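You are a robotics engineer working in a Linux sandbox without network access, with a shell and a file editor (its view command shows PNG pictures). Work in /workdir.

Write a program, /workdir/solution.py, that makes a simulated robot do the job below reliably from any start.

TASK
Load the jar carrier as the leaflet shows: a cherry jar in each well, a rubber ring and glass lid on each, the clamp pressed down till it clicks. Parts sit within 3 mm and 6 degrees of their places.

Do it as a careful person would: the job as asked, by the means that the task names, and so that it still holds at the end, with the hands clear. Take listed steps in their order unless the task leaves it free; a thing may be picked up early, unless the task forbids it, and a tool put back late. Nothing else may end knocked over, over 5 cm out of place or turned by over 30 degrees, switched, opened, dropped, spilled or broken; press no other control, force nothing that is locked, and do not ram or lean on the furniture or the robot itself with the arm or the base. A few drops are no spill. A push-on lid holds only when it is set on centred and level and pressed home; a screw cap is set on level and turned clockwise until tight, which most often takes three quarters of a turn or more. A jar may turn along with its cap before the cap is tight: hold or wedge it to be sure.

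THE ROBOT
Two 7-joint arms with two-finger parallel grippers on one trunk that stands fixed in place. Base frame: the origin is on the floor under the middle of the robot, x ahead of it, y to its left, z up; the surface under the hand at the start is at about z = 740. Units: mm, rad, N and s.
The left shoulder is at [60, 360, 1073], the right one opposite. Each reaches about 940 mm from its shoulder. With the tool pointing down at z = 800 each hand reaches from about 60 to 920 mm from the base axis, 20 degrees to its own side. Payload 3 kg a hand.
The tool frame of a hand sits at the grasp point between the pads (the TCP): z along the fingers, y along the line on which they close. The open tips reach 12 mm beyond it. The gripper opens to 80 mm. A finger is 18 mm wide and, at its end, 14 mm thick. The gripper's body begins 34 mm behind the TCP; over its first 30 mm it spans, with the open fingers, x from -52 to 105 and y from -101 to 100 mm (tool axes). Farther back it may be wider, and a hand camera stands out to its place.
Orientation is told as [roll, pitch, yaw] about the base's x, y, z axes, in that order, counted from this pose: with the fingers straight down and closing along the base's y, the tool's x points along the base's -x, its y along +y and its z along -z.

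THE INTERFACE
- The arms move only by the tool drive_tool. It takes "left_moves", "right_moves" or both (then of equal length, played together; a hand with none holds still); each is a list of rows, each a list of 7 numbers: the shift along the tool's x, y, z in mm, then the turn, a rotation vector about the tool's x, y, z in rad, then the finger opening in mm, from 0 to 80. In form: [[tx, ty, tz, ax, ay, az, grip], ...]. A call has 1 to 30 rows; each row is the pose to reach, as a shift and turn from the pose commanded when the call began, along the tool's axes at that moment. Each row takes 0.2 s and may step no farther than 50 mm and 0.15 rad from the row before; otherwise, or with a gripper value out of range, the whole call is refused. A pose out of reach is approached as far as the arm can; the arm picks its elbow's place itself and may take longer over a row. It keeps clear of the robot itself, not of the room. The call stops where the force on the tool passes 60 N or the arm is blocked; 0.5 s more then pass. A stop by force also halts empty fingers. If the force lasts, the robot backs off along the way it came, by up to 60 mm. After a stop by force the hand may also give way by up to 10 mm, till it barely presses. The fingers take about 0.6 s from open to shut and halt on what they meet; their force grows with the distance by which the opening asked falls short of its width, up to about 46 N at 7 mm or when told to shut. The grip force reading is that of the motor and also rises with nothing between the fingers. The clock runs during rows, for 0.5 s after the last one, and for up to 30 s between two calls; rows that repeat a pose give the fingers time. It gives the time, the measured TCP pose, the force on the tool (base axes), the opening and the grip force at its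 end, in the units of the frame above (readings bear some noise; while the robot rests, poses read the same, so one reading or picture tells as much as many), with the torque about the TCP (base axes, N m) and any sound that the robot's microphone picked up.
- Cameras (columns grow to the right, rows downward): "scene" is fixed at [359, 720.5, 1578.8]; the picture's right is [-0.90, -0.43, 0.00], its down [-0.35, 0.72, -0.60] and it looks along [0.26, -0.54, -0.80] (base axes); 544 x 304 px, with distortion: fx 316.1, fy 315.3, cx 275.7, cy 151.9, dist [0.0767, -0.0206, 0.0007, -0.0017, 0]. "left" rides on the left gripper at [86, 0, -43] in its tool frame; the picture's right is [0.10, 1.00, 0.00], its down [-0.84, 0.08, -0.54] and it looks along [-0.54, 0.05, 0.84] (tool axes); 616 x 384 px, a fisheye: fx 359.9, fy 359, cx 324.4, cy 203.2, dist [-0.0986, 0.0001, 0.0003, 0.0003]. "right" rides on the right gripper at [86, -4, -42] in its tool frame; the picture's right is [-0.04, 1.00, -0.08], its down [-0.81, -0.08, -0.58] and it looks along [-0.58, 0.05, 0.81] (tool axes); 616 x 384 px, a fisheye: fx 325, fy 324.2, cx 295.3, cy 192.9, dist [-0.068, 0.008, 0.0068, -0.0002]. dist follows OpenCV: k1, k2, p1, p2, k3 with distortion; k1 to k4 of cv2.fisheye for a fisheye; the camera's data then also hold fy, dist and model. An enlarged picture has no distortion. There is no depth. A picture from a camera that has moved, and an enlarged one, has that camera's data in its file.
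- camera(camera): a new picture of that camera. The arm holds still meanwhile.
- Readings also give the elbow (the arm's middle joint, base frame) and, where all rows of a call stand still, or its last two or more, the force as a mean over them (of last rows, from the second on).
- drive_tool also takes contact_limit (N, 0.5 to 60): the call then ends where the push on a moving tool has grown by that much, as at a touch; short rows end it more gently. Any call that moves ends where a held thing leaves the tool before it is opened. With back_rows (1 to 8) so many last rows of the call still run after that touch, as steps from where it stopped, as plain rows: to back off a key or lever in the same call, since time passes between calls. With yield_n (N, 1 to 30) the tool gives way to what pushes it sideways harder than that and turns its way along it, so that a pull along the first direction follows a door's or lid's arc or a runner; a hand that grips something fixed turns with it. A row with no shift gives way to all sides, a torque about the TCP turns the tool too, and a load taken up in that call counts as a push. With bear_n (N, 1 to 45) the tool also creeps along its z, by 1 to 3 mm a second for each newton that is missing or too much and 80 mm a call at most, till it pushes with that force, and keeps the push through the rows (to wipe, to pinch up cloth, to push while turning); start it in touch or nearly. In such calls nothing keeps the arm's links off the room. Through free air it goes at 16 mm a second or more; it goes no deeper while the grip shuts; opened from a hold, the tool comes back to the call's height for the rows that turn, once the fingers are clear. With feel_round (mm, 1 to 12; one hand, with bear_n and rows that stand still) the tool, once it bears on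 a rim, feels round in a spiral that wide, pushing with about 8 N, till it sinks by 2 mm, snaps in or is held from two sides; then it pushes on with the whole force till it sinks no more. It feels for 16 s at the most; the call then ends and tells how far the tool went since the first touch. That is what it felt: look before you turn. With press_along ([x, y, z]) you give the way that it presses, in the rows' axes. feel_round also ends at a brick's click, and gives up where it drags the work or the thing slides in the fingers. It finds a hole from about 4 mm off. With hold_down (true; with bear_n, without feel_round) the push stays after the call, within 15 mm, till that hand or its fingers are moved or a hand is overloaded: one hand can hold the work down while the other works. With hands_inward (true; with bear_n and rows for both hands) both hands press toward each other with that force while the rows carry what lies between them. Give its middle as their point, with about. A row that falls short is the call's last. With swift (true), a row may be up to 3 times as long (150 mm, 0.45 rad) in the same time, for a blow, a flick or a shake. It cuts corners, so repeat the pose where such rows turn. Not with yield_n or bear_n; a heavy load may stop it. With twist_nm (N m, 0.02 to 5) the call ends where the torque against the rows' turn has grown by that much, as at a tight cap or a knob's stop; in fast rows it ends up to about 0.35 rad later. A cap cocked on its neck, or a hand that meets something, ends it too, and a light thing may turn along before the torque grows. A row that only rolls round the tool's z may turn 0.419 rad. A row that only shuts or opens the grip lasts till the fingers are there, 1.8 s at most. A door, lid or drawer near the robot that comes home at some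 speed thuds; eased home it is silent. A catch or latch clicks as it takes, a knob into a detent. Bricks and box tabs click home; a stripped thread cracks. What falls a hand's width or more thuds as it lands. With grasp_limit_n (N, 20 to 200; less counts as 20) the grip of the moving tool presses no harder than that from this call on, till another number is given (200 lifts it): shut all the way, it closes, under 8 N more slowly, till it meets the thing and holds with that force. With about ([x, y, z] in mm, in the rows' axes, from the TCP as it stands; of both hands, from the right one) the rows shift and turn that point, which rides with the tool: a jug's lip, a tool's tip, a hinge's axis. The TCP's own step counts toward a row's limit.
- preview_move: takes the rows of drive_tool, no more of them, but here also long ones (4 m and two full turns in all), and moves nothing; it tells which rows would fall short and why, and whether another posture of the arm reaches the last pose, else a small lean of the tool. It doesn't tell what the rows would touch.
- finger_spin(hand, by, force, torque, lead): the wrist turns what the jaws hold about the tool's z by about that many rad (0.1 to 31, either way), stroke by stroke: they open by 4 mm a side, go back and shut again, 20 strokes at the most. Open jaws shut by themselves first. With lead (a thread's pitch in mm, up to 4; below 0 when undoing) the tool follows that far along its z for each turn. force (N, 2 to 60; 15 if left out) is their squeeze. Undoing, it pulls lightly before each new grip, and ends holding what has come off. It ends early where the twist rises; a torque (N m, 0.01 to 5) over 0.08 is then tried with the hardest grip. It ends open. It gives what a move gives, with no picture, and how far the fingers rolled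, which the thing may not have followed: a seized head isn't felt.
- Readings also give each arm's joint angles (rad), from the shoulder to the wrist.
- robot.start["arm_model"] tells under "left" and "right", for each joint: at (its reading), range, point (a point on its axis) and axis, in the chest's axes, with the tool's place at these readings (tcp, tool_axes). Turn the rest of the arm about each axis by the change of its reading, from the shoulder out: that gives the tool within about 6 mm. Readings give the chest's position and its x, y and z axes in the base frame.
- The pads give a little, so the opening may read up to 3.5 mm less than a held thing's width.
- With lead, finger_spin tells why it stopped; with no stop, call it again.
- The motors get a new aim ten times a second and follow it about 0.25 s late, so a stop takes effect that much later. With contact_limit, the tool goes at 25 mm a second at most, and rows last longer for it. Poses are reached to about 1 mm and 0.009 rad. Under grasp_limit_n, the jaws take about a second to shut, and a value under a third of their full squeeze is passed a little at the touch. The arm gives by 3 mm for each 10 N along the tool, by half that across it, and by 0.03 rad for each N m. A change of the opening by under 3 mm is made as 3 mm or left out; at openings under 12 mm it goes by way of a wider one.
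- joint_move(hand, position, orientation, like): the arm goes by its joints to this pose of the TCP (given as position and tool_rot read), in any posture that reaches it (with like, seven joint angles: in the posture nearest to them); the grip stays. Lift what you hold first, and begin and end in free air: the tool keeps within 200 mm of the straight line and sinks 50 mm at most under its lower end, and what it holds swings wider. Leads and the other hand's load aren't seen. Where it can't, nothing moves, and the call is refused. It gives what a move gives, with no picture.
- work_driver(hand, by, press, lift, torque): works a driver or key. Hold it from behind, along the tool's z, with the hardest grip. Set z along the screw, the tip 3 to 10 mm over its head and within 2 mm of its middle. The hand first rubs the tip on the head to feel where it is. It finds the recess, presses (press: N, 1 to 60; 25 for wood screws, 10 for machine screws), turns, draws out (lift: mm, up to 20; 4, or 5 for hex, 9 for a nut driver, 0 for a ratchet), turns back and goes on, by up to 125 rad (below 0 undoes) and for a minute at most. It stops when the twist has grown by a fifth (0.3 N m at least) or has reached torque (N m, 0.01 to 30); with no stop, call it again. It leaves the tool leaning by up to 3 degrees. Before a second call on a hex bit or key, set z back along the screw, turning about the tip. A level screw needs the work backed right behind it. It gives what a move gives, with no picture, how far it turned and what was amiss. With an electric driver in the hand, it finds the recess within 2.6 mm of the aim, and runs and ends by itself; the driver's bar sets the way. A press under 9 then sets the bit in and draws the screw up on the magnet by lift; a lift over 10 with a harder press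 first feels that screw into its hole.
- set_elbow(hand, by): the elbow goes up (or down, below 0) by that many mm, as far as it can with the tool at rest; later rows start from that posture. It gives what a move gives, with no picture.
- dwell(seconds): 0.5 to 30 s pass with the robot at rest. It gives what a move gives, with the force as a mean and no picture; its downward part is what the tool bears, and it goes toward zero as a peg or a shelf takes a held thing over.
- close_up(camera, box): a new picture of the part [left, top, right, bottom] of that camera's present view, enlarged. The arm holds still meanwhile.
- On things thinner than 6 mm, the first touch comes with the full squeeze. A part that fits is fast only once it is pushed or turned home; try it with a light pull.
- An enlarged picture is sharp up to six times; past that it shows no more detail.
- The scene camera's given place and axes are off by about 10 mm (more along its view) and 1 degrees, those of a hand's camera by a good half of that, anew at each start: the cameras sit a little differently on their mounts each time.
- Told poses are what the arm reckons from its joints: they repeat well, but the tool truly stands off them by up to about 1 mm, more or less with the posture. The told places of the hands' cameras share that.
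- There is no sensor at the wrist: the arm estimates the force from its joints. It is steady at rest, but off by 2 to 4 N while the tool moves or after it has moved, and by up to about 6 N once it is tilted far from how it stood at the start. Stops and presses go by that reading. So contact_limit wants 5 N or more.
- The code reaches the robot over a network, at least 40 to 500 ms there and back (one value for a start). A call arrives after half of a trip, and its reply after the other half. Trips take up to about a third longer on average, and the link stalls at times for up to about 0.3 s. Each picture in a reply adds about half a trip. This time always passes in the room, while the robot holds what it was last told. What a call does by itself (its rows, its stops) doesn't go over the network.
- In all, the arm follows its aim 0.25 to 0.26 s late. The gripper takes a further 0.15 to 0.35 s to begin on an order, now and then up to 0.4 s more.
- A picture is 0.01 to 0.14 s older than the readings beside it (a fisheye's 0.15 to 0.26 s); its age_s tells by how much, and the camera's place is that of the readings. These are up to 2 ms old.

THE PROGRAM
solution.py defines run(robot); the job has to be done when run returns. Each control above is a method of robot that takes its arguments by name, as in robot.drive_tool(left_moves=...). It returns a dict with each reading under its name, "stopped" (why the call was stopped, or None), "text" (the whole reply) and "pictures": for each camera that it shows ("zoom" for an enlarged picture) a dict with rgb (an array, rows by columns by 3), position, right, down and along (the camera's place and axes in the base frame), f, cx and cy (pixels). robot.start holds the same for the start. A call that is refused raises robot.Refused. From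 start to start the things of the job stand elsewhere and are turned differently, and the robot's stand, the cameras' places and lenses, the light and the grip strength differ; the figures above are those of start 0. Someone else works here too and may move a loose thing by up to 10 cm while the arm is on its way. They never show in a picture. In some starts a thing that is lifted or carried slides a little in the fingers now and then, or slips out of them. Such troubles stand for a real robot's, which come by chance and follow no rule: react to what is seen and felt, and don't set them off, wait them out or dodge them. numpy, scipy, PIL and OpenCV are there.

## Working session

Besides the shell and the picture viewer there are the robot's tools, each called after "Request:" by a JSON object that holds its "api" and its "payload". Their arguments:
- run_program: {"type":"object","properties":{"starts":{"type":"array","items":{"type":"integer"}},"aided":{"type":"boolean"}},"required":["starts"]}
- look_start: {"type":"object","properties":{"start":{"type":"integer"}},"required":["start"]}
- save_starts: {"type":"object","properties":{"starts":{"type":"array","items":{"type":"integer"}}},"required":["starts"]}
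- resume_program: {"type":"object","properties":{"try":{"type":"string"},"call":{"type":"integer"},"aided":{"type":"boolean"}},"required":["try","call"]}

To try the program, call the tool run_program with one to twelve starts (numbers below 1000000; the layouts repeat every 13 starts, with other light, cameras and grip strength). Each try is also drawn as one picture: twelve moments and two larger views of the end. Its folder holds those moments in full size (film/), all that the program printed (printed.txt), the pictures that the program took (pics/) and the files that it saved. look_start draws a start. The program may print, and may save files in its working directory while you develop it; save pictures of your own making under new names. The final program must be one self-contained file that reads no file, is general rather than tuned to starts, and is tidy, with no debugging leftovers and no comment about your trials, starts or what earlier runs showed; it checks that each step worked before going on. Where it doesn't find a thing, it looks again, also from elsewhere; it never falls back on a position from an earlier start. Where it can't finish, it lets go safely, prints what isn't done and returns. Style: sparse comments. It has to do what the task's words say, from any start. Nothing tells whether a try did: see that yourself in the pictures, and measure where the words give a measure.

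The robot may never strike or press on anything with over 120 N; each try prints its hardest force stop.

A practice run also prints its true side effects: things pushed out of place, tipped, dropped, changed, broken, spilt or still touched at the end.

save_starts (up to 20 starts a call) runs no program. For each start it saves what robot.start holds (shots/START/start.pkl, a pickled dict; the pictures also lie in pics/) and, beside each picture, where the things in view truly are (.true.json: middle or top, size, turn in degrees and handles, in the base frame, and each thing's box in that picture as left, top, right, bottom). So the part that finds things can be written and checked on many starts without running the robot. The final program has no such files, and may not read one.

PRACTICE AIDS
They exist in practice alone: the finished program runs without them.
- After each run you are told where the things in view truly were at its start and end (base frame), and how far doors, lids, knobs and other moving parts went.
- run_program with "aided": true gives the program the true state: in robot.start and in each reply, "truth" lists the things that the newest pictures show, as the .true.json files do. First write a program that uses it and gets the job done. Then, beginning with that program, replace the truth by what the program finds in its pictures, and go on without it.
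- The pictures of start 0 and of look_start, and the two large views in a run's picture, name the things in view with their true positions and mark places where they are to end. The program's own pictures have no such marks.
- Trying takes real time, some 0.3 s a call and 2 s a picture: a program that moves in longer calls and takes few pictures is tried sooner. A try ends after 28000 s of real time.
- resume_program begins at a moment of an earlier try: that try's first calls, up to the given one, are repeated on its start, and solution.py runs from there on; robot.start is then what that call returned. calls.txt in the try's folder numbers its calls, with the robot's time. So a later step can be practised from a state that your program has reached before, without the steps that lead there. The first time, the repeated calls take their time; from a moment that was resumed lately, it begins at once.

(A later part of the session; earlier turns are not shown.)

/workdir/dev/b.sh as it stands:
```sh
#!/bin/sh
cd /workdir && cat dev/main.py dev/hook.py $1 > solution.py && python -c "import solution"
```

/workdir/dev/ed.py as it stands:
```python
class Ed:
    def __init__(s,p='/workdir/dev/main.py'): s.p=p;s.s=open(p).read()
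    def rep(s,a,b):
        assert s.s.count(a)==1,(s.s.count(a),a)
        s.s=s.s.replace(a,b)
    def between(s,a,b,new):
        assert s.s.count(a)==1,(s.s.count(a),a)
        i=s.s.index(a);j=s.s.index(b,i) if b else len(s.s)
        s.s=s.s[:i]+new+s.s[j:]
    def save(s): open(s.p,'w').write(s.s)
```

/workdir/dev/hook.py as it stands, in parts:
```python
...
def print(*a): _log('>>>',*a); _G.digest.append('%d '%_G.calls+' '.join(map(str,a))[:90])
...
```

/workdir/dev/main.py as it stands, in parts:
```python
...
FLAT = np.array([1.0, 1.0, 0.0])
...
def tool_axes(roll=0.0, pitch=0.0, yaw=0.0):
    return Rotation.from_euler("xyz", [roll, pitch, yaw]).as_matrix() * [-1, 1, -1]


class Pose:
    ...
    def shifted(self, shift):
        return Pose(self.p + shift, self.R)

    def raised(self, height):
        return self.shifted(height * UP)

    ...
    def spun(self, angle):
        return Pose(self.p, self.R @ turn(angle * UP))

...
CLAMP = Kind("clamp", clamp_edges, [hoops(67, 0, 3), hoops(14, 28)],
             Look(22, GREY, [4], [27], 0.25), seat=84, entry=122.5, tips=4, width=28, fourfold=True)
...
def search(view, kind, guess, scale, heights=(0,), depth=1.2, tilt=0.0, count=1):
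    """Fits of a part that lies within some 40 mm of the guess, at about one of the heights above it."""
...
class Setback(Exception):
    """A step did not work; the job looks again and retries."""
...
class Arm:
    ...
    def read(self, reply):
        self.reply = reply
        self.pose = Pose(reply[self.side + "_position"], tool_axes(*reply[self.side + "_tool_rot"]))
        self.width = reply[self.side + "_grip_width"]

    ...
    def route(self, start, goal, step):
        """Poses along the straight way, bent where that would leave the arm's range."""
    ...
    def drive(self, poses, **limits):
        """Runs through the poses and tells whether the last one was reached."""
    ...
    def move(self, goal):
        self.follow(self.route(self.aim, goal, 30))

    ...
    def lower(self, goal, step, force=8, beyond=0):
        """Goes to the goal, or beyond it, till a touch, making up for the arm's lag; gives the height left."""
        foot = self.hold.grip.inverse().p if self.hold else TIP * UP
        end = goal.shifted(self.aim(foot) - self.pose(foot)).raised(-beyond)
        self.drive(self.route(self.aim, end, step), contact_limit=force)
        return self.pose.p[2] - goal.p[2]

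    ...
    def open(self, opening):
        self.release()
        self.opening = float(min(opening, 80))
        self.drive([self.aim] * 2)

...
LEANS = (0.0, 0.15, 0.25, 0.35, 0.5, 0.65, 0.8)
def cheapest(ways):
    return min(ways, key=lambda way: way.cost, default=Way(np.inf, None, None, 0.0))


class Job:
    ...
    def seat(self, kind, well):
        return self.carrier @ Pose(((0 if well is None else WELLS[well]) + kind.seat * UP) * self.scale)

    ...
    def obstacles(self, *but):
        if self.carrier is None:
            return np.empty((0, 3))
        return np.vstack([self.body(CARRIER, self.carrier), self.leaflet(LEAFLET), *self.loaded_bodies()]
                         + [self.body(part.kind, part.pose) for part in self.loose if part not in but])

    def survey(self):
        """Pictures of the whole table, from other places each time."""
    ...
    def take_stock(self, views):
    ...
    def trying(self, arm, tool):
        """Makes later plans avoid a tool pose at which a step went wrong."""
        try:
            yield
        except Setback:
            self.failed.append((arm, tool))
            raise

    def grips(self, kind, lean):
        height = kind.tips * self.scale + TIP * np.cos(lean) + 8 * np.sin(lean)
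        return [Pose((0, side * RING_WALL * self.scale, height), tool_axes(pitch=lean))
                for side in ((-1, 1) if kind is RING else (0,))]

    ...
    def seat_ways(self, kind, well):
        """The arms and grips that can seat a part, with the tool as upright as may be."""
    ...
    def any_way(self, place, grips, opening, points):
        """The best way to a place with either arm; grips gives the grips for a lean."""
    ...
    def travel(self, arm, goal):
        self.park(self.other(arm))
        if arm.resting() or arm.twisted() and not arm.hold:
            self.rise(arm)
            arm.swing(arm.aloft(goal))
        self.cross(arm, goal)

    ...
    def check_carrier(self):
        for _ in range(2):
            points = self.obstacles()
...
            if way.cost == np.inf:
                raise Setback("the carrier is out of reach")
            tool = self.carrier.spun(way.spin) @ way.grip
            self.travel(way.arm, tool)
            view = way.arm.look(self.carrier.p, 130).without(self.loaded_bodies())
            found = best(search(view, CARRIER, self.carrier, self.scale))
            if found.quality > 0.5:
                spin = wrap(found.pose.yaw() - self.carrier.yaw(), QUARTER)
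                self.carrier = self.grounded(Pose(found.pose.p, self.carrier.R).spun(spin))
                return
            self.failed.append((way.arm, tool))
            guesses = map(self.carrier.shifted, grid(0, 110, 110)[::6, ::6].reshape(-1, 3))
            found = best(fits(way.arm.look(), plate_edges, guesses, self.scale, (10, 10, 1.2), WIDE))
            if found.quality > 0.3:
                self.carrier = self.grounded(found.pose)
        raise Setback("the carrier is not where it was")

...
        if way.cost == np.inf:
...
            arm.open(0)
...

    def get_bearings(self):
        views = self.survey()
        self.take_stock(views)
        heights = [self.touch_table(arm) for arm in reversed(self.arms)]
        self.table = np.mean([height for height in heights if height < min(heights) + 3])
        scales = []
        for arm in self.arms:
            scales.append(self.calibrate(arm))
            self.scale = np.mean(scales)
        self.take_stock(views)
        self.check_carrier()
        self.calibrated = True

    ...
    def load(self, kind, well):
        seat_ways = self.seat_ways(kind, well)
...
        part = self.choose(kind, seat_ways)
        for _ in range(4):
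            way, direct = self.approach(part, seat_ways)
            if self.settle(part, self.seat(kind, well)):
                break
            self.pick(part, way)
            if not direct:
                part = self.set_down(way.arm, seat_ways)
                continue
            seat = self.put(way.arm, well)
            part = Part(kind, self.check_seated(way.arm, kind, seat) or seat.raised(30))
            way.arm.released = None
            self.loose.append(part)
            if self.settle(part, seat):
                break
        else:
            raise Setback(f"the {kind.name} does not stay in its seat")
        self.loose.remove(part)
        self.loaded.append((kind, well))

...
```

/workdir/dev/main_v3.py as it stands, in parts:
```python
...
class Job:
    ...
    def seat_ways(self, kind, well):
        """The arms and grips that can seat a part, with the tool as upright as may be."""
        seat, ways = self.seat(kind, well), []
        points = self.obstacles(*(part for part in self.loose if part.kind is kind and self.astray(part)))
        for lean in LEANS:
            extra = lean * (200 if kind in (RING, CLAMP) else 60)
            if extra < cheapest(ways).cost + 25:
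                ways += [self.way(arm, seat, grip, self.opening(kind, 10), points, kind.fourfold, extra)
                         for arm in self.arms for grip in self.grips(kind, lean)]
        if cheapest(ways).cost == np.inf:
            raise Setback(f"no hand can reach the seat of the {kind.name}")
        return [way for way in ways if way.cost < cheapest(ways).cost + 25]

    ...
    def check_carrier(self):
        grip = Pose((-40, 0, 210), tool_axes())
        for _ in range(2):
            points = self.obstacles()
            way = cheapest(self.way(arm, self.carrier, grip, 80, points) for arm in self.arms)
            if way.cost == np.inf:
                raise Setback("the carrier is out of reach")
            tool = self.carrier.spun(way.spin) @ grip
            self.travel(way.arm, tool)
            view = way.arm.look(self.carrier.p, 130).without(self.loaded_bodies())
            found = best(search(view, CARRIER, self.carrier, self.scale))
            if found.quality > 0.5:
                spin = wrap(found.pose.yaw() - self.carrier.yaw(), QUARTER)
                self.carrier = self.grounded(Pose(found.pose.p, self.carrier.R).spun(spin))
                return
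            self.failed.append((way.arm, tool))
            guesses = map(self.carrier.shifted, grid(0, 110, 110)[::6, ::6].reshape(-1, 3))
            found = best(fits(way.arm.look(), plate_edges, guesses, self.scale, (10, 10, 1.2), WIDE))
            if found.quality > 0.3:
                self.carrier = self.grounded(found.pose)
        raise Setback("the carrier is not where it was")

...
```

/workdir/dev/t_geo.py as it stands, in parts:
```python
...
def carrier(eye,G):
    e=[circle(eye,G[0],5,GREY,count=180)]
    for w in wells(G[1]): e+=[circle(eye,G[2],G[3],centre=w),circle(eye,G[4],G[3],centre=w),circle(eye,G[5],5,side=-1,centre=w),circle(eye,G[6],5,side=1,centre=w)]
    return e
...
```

View /workdir/pics/show.png

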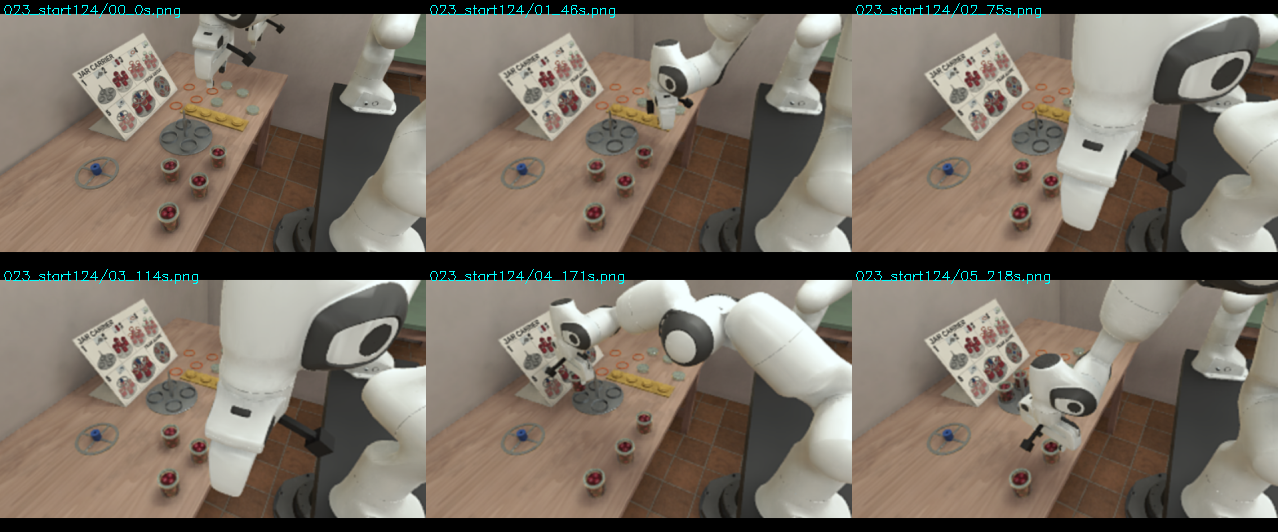

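```bash
cd /workdir/dev; cat > e7.py <<'EOF'
from ed import Ed
e=Ed()
e.rep('''        if cheapest(ways).cost == np.inf:
            raise Setback(f"no hand can reach the seat of the {kind.name}")
''','')
e.rep('''    def get_bearings(self):''','''    def draw_carrier(self, shift):
        """Slides the carrier over the table by its post."""
        post = self.carrier.raised(95 * self.scale)
        way = self.any_way(post, lambda lean: self.grips(CLAMP, lean), 45, self.obstacles())
        if way.cost == np.inf:
            raise Setback("no hand can get at the carrier")
        arm, tool = way.arm, post.spun(way.spin) @ way.grip
        arm.open(45)
        self.travel(arm, tool.raised(50))
        if arm.lower(tool, 4) < 4:
            arm.open(0)
            arm.drive(arm.route(arm.aim, arm.aim.shifted(shift), 4), contact_limit=25)
            arm.open(45)
        arm.move(arm.aim.raised(50))
        self.carrier = self.carrier.shifted((arm.pose.p - tool.p) * FLAT)

    def get_bearings(self):''')
e.rep('''        seat_ways = self.seat_ways(kind, well)
''','''        seat_ways = self.seat_ways(kind, well)
        if not seat_ways:
            self.draw_carrier(-45 * self.leaflet.R[:, 0])
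            raise Setback(f"no hand could reach the seat of the {kind.name}")
''')
e.rep('''        grip = Pose((-40, 0, 210), tool_axes())
        for _ in range(2):
            points = self.obstacles()
            way = cheapest(self.way(arm, self.carrier, grip, 80, points) for arm in self.arms)
''','''        for _ in range(2):
            points = self.obstacles()
            way = cheapest(self.way(arm, self.carrier, Pose((-back, 0, 210), tool_axes()), 80, points, extra=back)
                           for arm in self.arms for back in (40, 130))
''')
e.rep('''self.carrier.spun(way.spin) @ grip
''','''self.carrier.spun(way.spin) @ way.grip
''')
e.save()
EOF
python e7.py && rm e7.py
cat > f3.py <<'EOF'

# ---- fault: carrier pushed outward ----
_gb=Job.get_bearings
def _g(s):
    _gb(s);x,y,_=s.carrier.p
    s.draw_carrier(np.array((90.,0,0) if y<100 else (95.,0,0) if x<730 else (70.,-70,0)));s.check_carrier();print('F:pushed',s.carrier.p)
    s.take_stock(s.survey())
Job.get_bearings=_g
EOF
sh b.sh dev/f3.py
```

```text
(no output)
```

Request:
{"api": "run_program", "payload": {"starts": [9,10], "aided": true}}

```text
start 9: the program ran to its end; ended at 921 s after 376 calls; force stops 0; side effects: none; picture: runs/024_start9/film.png
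truly, at the start (base frame, mm): jar carrier middle [741.0, 218.0, 803.0], turned -88.0 degrees; cherry jar middle [502.0, 355.0, 777.0], turned -80.0 degrees; rubber ring middle [504.0, 248.0, 743.0], turned 36.0 degrees; glass lid middle [575.0, -96.0, 748.0], turned -59.0 degrees; cherry jar middle [460.0, 527.0, 777.0], turned -77.0 degrees; rubber ring middle [517.0, 165.0, 743.0], turned -152.0 degrees; glass lid middle [544.0, -167.0, 748.0], turned -168.0 degrees; cherry jar middle [573.0, 440.0, 777.0], turned -20.0 degrees; rubber ring middle [849.0, -212.0, 743.0], turned 18.0 degrees; glass lid middle [683.0, -274.0, 748.0], turned -86.0 degrees; cherry jar middle [634.0, 601.0, 777.0], turned -106.0 degrees; rubber ring middle [859.0, 10.0, 743.0], turned -174.0 degrees; glass lid middle [687.0, -99.0, 748.0], turned -96.0 degrees; lid clamp middle [755.0, 476.0, 755.0], turned -77.0 degrees; ring stand middle [655.0, 3.0, 752.0], turned -88.0 degrees
truly, at the end (base frame, mm): jar carrier middle [754.0, 210.0, 803.0], turned -87.0 degrees; cherry jar middle [796.0, 257.0, 782.0], turned 178.0 degrees; rubber ring middle [711.0, 165.0, 810.0], turned 71.0 degrees; glass lid middle [796.0, 257.0, 819.0], turned -57.0 degrees; cherry jar middle [709.0, 253.0, 782.0], turned -165.0 degrees; rubber ring middle [796.0, 257.0, 810.0], turned -150.0 degrees; glass lid middle [711.0, 166.0, 819.0], turned 74.0 degrees; cherry jar middle [801.0, 167.0, 782.0], turned -33.0 degrees; rubber ring middle [709.0, 254.0, 810.0], turned 64.0 degrees; glass lid middle [709.0, 254.0, 819.0], turned -69.0 degrees; cherry jar middle [712.0, 165.0, 782.0], turned 16.0 degrees; rubber ring middle [801.0, 167.0, 810.0], turned -136.0 degrees; glass lid middle [801.0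, 167.0, 819.0], turned -110.0 degrees; lid clamp middle [754.0, 210.0, 841.0], turned -87.0 degrees
78 F:pushed [754.1 211.  741.8]; 372 The carrier is loaded and the clamp has clicked.

start 10: the program ran to its end; ended at 936 s after 418 calls; force stops 0; side effects: none; picture: runs/024_start10/film.png
truly, at the start (base frame, mm): jar carrier middle [750.0, 64.0, 808.0], turned -19.0 degrees; cherry jar middle [809.0, 411.0, 783.0], turned -154.0 degrees; rubber ring middle [499.0, -152.0, 749.0], turned 55.0 degrees; glass lid middle [564.0, -196.0, 754.0], turned 157.0 degrees; cherry jar middle [569.0, 189.0, 783.0], turned -13.0 degrees; rubber ring middle [600.0, -405.0, 749.0], turned 44.0 degrees; glass lid middle [449.0, -251.0, 754.0], turned -15.0 degrees; cherry jar middle [558.0, 105.0, 783.0], turned -129.0 degrees; rubber ring middle [734.0, -430.0, 749.0], turned -63.0 degrees; glass lid middle [555.0, 34.0, 754.0], turned -126.0 degrees; cherry jar middle [712.0, 220.0, 783.0], turned -23.0 degrees; rubber ring middle [831.0, -354.0, 749.0], turned -108.0 degrees; glass lid middle [848.0, -175.0, 754.0], turned -3.0 degrees; lid clamp middle [813.0, 264.0, 761.0], turned -102.0 degrees; ring stand middle [605.0, -77.0, 758.0], turned -100.0 degrees
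truly, at the end (base frame, mm): jar carrier middle [768.0, 72.0, 808.0], turned -19.0 degrees; cherry jar middle [713.0, 44.0, 788.0], turned -128.0 degrees; rubber ring middle [823.0, 98.0, 815.0], turned 130.0 degrees; glass lid middle [739.0, 126.0, 824.0], turned 153.0 degrees; cherry jar middle [740.0, 126.0, 788.0], turned 73.0 degrees; rubber ring middle [713.0, 44.0, 815.0], turned 38.0 degrees; glass lid middle [712.0, 44.0, 824.0], turned 11.0 degrees; cherry jar middle [796.0, 17.0, 788.0], turned 153.0 degrees; rubber ring middle [740.0, 126.0, 815.0], turned -126.0 degrees; glass lid middle [823.0, 98.0, 824.0], turned -114.0 degrees; cherry jar middle [824.0, 98.0, 788.0], turned -30.0 degrees; rubber ring middle [795.0, 17.0, 815.0], turned -141.0 degrees; glass lid middle [796.0, 16.0, 824.0], turned -6.0 degrees; lid clamp middle [768.0, 72.0, 845.0], turned -108.0 degrees
81 F:pushed [810.9  65.4 747.7]; 110 Setback: no hand could reach the seat of the jar; 291 reseat; 414 The carrier is loaded and the clamp has clicked.
```

```bash
cd /workdir/dev; grep -h 'pick ' ../runs/024_start10/log.txt | sed 's/.*pick //; s/\[.*\]//' | tr '\n' ';'; cat > f3.py <<'EOF'

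# ---- fault: carrier pushed outward ----
_gb=Job.get_bearings
def _g(s):
    global LEANS
    _gb(s);x,y,_=s.carrier.p;L=LEANS;LEANS=(0.5,0.65)
    try: s.draw_carrier(np.array((90.,0,0) if y<100 else (95.,0,0) if x<730 else (70.,-70,0)))
    finally: LEANS=L
    s.check_carrier();print('F:pushed',s.carrier.p)
    s.take_stock(s.survey())
Job.get_bearings=_g
EOF
sh b.sh dev/f3.py
```

```text
jar left cost 0 lean 0;jar left cost 0 lean 14;jar left cost 0 lean 0;jar left cost 1 lean 0;ring left cost 0 lean 0;ring right cost 2 lean 0;ring right cost 25 lean 0;ring left cost 3 lean 0;ring right cost 0 lean 0;lid left cost 2 lean 0;lid right cost 20 lean 14;lid right cost 26 lean 0;lid left cost 0 lean 0;lid right cost 1 lean 0;clamp left cost 1 lean 0;
```

Request:
{"api": "run_program", "payload": {"starts": [9,10], "aided": true}}

```text
start 9: the program ran to its end; ended at 1117 s after 443 calls; force stops 0; side effects: none; picture: runs/025_start9/film.png
truly, at the start (base frame, mm): jar carrier middle [741.0, 218.0, 803.0], turned -88.0 degrees; cherry jar middle [502.0, 355.0, 777.0], turned -80.0 degrees; rubber ring middle [504.0, 248.0, 743.0], turned 36.0 degrees; glass lid middle [575.0, -96.0, 748.0], turned -59.0 degrees; cherry jar middle [460.0, 527.0, 777.0], turned -77.0 degrees; rubber ring middle [517.0, 165.0, 743.0], turned -152.0 degrees; glass lid middle [544.0, -167.0, 748.0], turned -168.0 degrees; cherry jar middle [573.0, 440.0, 777.0], turned -20.0 degrees; rubber ring middle [849.0, -212.0, 743.0], turned 18.0 degrees; glass lid middle [683.0, -274.0, 748.0], turned -86.0 degrees; cherry jar middle [634.0, 601.0, 777.0], turned -106.0 degrees; rubber ring middle [859.0, 10.0, 743.0], turned -174.0 degrees; glass lid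 middle [687.0, -99.0, 748.0], turned -96.0 degrees; lid clamp middle [755.0, 476.0, 755.0], turned -77.0 degrees; ring stand middle [655.0, 3.0, 752.0], turned -88.0 degrees
truly, at the end (base frame, mm): jar carrier middle [813.0, 149.0, 803.0], turned -86.0 degrees; cherry jar middle [860.0, 108.0, 782.0], turned -167.0 degrees; rubber ring middle [772.0, 102.0, 810.0], turned -159.0 degrees; glass lid middle [854.0, 195.0, 819.0], turned -146.0 degrees; cherry jar middle [767.0, 191.0, 782.0], turned -13.0 degrees; rubber ring middle [854.0, 195.0, 810.0], turned -15.0 degrees; glass lid middle [772.0, 102.0, 819.0], turned -89.0 degrees; cherry jar middle [854.0, 195.0, 782.0], turned -166.0 degrees; rubber ring middle [767.0, 191.0, 810.0], turned -7.0 degrees; glass lid middle [768.0, 190.0, 819.0], turned -22.0 degrees; cherry jar middle [771.0, 102.0, 782.0], turned -147.0 degrees; rubber ring middle [859.0, 109.0, 810.0], turned -14.0 degrees; glass lid middle [859.0, 109.0, 819.0], turned 178.0 degrees; lid clamp middle [813.0, 149.0, 841.0], turned -86.0 degrees
75 F:pushed [810.4 148.5 741.7]; 117 Setback: the jar is not where it was; 231 reseat; 271 reseat; 439 The carrier is loaded and the clamp has clicked.

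start 10: the program ran to its end; ended at 750 s after 341 calls; force stops 0; side effects: none; picture: runs/025_start10/film.png
truly, at the start (base frame, mm): jar carrier middle [750.0, 64.0, 808.0], turned -19.0 degrees; cherry jar middle [809.0, 411.0, 783.0], turned -154.0 degrees; rubber ring middle [499.0, -152.0, 749.0], turned 55.0 degrees; glass lid middle [564.0, -196.0, 754.0], turned 157.0 degrees; cherry jar middle [569.0, 189.0, 783.0], turned -13.0 degrees; rubber ring middle [600.0, -405.0, 749.0], turned 44.0 degrees; glass lid middle [449.0, -251.0, 754.0], turned -15.0 degrees; cherry jar middle [558.0, 105.0, 783.0], turned -129.0 degrees; rubber ring middle [734.0, -430.0, 749.0], turned -63.0 degrees; glass lid middle [555.0, 34.0, 754.0], turned -126.0 degrees; cherry jar middle [712.0, 220.0, 783.0], turned -23.0 degrees; rubber ring middle [831.0, -354.0, 749.0], turned -108.0 degrees; glass lid middle [848.0, -175.0, 754.0], turned -3.0 degrees; lid clamp middle [813.0, 264.0, 761.0], turned -102.0 degrees; ring stand middle [605.0, -77.0, 758.0], turned -100.0 degrees
truly, at the end (base frame, mm): jar carrier middle [738.0, 54.0, 808.0], turned -19.0 degrees; cherry jar middle [683.0, 27.0, 788.0], turned -128.0 degrees; rubber ring middle [794.0, 82.0, 815.0], turned 128.0 degrees; glass lid middle [712.0, 110.0, 824.0], turned 153.0 degrees; cherry jar middle [711.0, 110.0, 788.0], turned -47.0 degrees; rubber ring middle [711.0, 110.0, 815.0], turned -156.0 degrees; glass lid middle [683.0, 26.0, 824.0], turned 11.0 degrees; cherry jar middle [766.0, -2.0, 788.0], turned -73.0 degrees; rubber ring middle [683.0, 26.0, 815.0], turned -115.0 degrees; glass lid middle [794.0, 82.0, 824.0], turned -145.0 degrees; cherry jar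 middle [793.0, 82.0, 788.0], turned -57.0 degrees; rubber ring middle [766.0, -1.0, 815.0], turned -126.0 degrees; glass lid middle [766.0, -1.0, 824.0], turned -7.0 degrees; lid clamp middle [738.0, 54.0, 845.0], turned -109.0 degrees
81 F:pushed [739.3  54.2 747.8]; 337 The carrier is loaded and the clamp has clicked.
```

```bash
cd /workdir/runs; grep -B6 'F:pushed' 025_start10/log.txt | grep -v stock | cut -c1-190; sed -n 70,80p 025_start10/calls.txt | tr '\n' ';'; echo; grep -h 'pick ' 025_start9/log.txt | sed 's/.*pick //; s/\[.*\]//; s/ cost [0-9]*//' | tr '\n' ';'
```

```text
   fit 69 check_carrier carrier q 0.79 moved [2.1 1.6 0.2] err [-0.4  0.1  1. ] tilt 0.0/0 dyaw 0.0
   lower 75 left 0.3 xy [ 0.1 -0.5] z 113.0 F [0.2, -0.5, 0.3] 
   ! 77 None ['left hand out of reach, approached as far as the arm can: row 14 (row 14: the arm is stretched; short by 6.0 mm and 0.0 rad)']
   fit 81 check_carrier carrier q 0.77 moved [-8.6  0.3  0.3] err [0.3 0.2 1. ] tilt 0.0/0 dyaw -0.3
>>> F:pushed [739.3  54.2 747.8]
70 168.7 s drive_tool;71 172.7 s drive_tool;72 174.8 s joint_move;73 178.1 s joint_move;74 184.1 s drive_tool;75 187.4 s drive_tool;76 189.2 s drive_tool;77 192.7 s drive_tool;78 194.4 s drive_tool;79 195.6 s drive_tool;80 199.3 s drive_tool;
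jar left lean 46;jar left lean 9;jar left lean 0;jar left lean 0;ring right lean 37;ring left lean 9;ring left lean 0;ring left lean 0;ring right lean 0;ring left lean 0;lid left lean 14;lid left lean 9;lid right lean 0;lid left lean 0;lid right lean 0;lid left lean 0;clamp left lean 0;
```

```bash
cd /workdir/dev; cat > e8.py <<'EOF'
from ed import Ed
e=Ed()
e.rep('''        with self.trying(arm, seat.spun(way.spin) @ arm.hold.grip):
''','''        if way.cost == np.inf:
            raise Setback(f"the seat of the {kind.name} is blocked")
        with self.trying(arm, seat.spun(way.spin) @ arm.hold.grip):
''')
e.save()
EOF
python e8.py && rm e8.py
python - <<'EOF'
import ast,re,builtins,collections
s=open('/workdir/dev/main.py').read();t=ast.parse(s)
print('lines',s.count('\n'),'long',[i+1 for i,l in enumerate(s.split('\n')) if len(l)>120])
loads=collections.Counter(n.id for n in ast.walk(t) if isinstance(n,ast.Name) and isinstance(n.ctx,ast.Load))+collections.Counter(n.attr for n in ast.walk(t) if isinstance(n,ast.Attribute) and isinstance(n.ctx,ast.Load))
defs={n.name for n in ast.walk(t) if isinstance(n,(ast.FunctionDef,ast.ClassDef))}|{n.id for n in ast.walk(t) if isinstance(n,ast.Name) and isinstance(n.ctx,ast.Store)}|{n.attr for n in ast.walk(t) if isinstance(n,ast.Attribute) and isinstance(n.ctx,ast.Store)}|{(a.asname or a.name) for n in ast.walk(t) if isinstance(n,(ast.Import,ast.ImportFrom)) for a in n.names}|{n.arg for n in ast.walk(t) if isinstance(n,ast.arg)}
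print('unused',sorted(d for d in defs if not loads[d] and not d.startswith('_')))
print('undefined',{n.id for n in ast.walk(t) if isinstance(n,ast.Name)}-defs-set(dir(builtins)))
for f in ast.walk(t):
    if isinstance(f,ast.FunctionDef):
        L={n.id for n in ast.walk(f) if isinstance(n,ast.Name) and isinstance(n.ctx,ast.Load)}
        u=({n.id for n in ast.walk(f) if isinstance(n,ast.Name) and isinstance(n.ctx,ast.Store)}|{a.arg for a in f.args.args})-L-{'_'}
        if u: print(f.name,u)
print(re.findall(r'#.*',s)); print([l.strip() for l in s.split('\n') if re.search(r'\bprint\(|truth|pickle|[^.f] open\(',l)])
EOF
cp main.py ../solution.py
```

```text
lines 1204 long []
unused ['run']
undefined {'refusal', 'setback'}
check_hold {'self'}
press {'self'}
drop_ring {'self'}
['# Geometry', '# The parts, in mm from the middle of their foot, for a carrier 200 mm across', '# Colour at that height on the inside radii and not on the outside ones, with the least telling contrast.', '# Vision', '# so many neighbouring edge points count as one measurement', '# Arms', "# A held part: the tool's pose in the part's frame.", '# how far a part may slide down in the fingers', '# The job', '# What stands where', '# Planning', '# Moving', '# Getting the bearings', '# Handling one part', '# upright pads centre a ring by its wall', '# The whole job']
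['print("Setback:", setback)', 'print("The carrier is loaded and the clamp has clicked.")', 'print(f"Stopped after {setback}. Not loaded: {\', \'.join(left)}.")']
```

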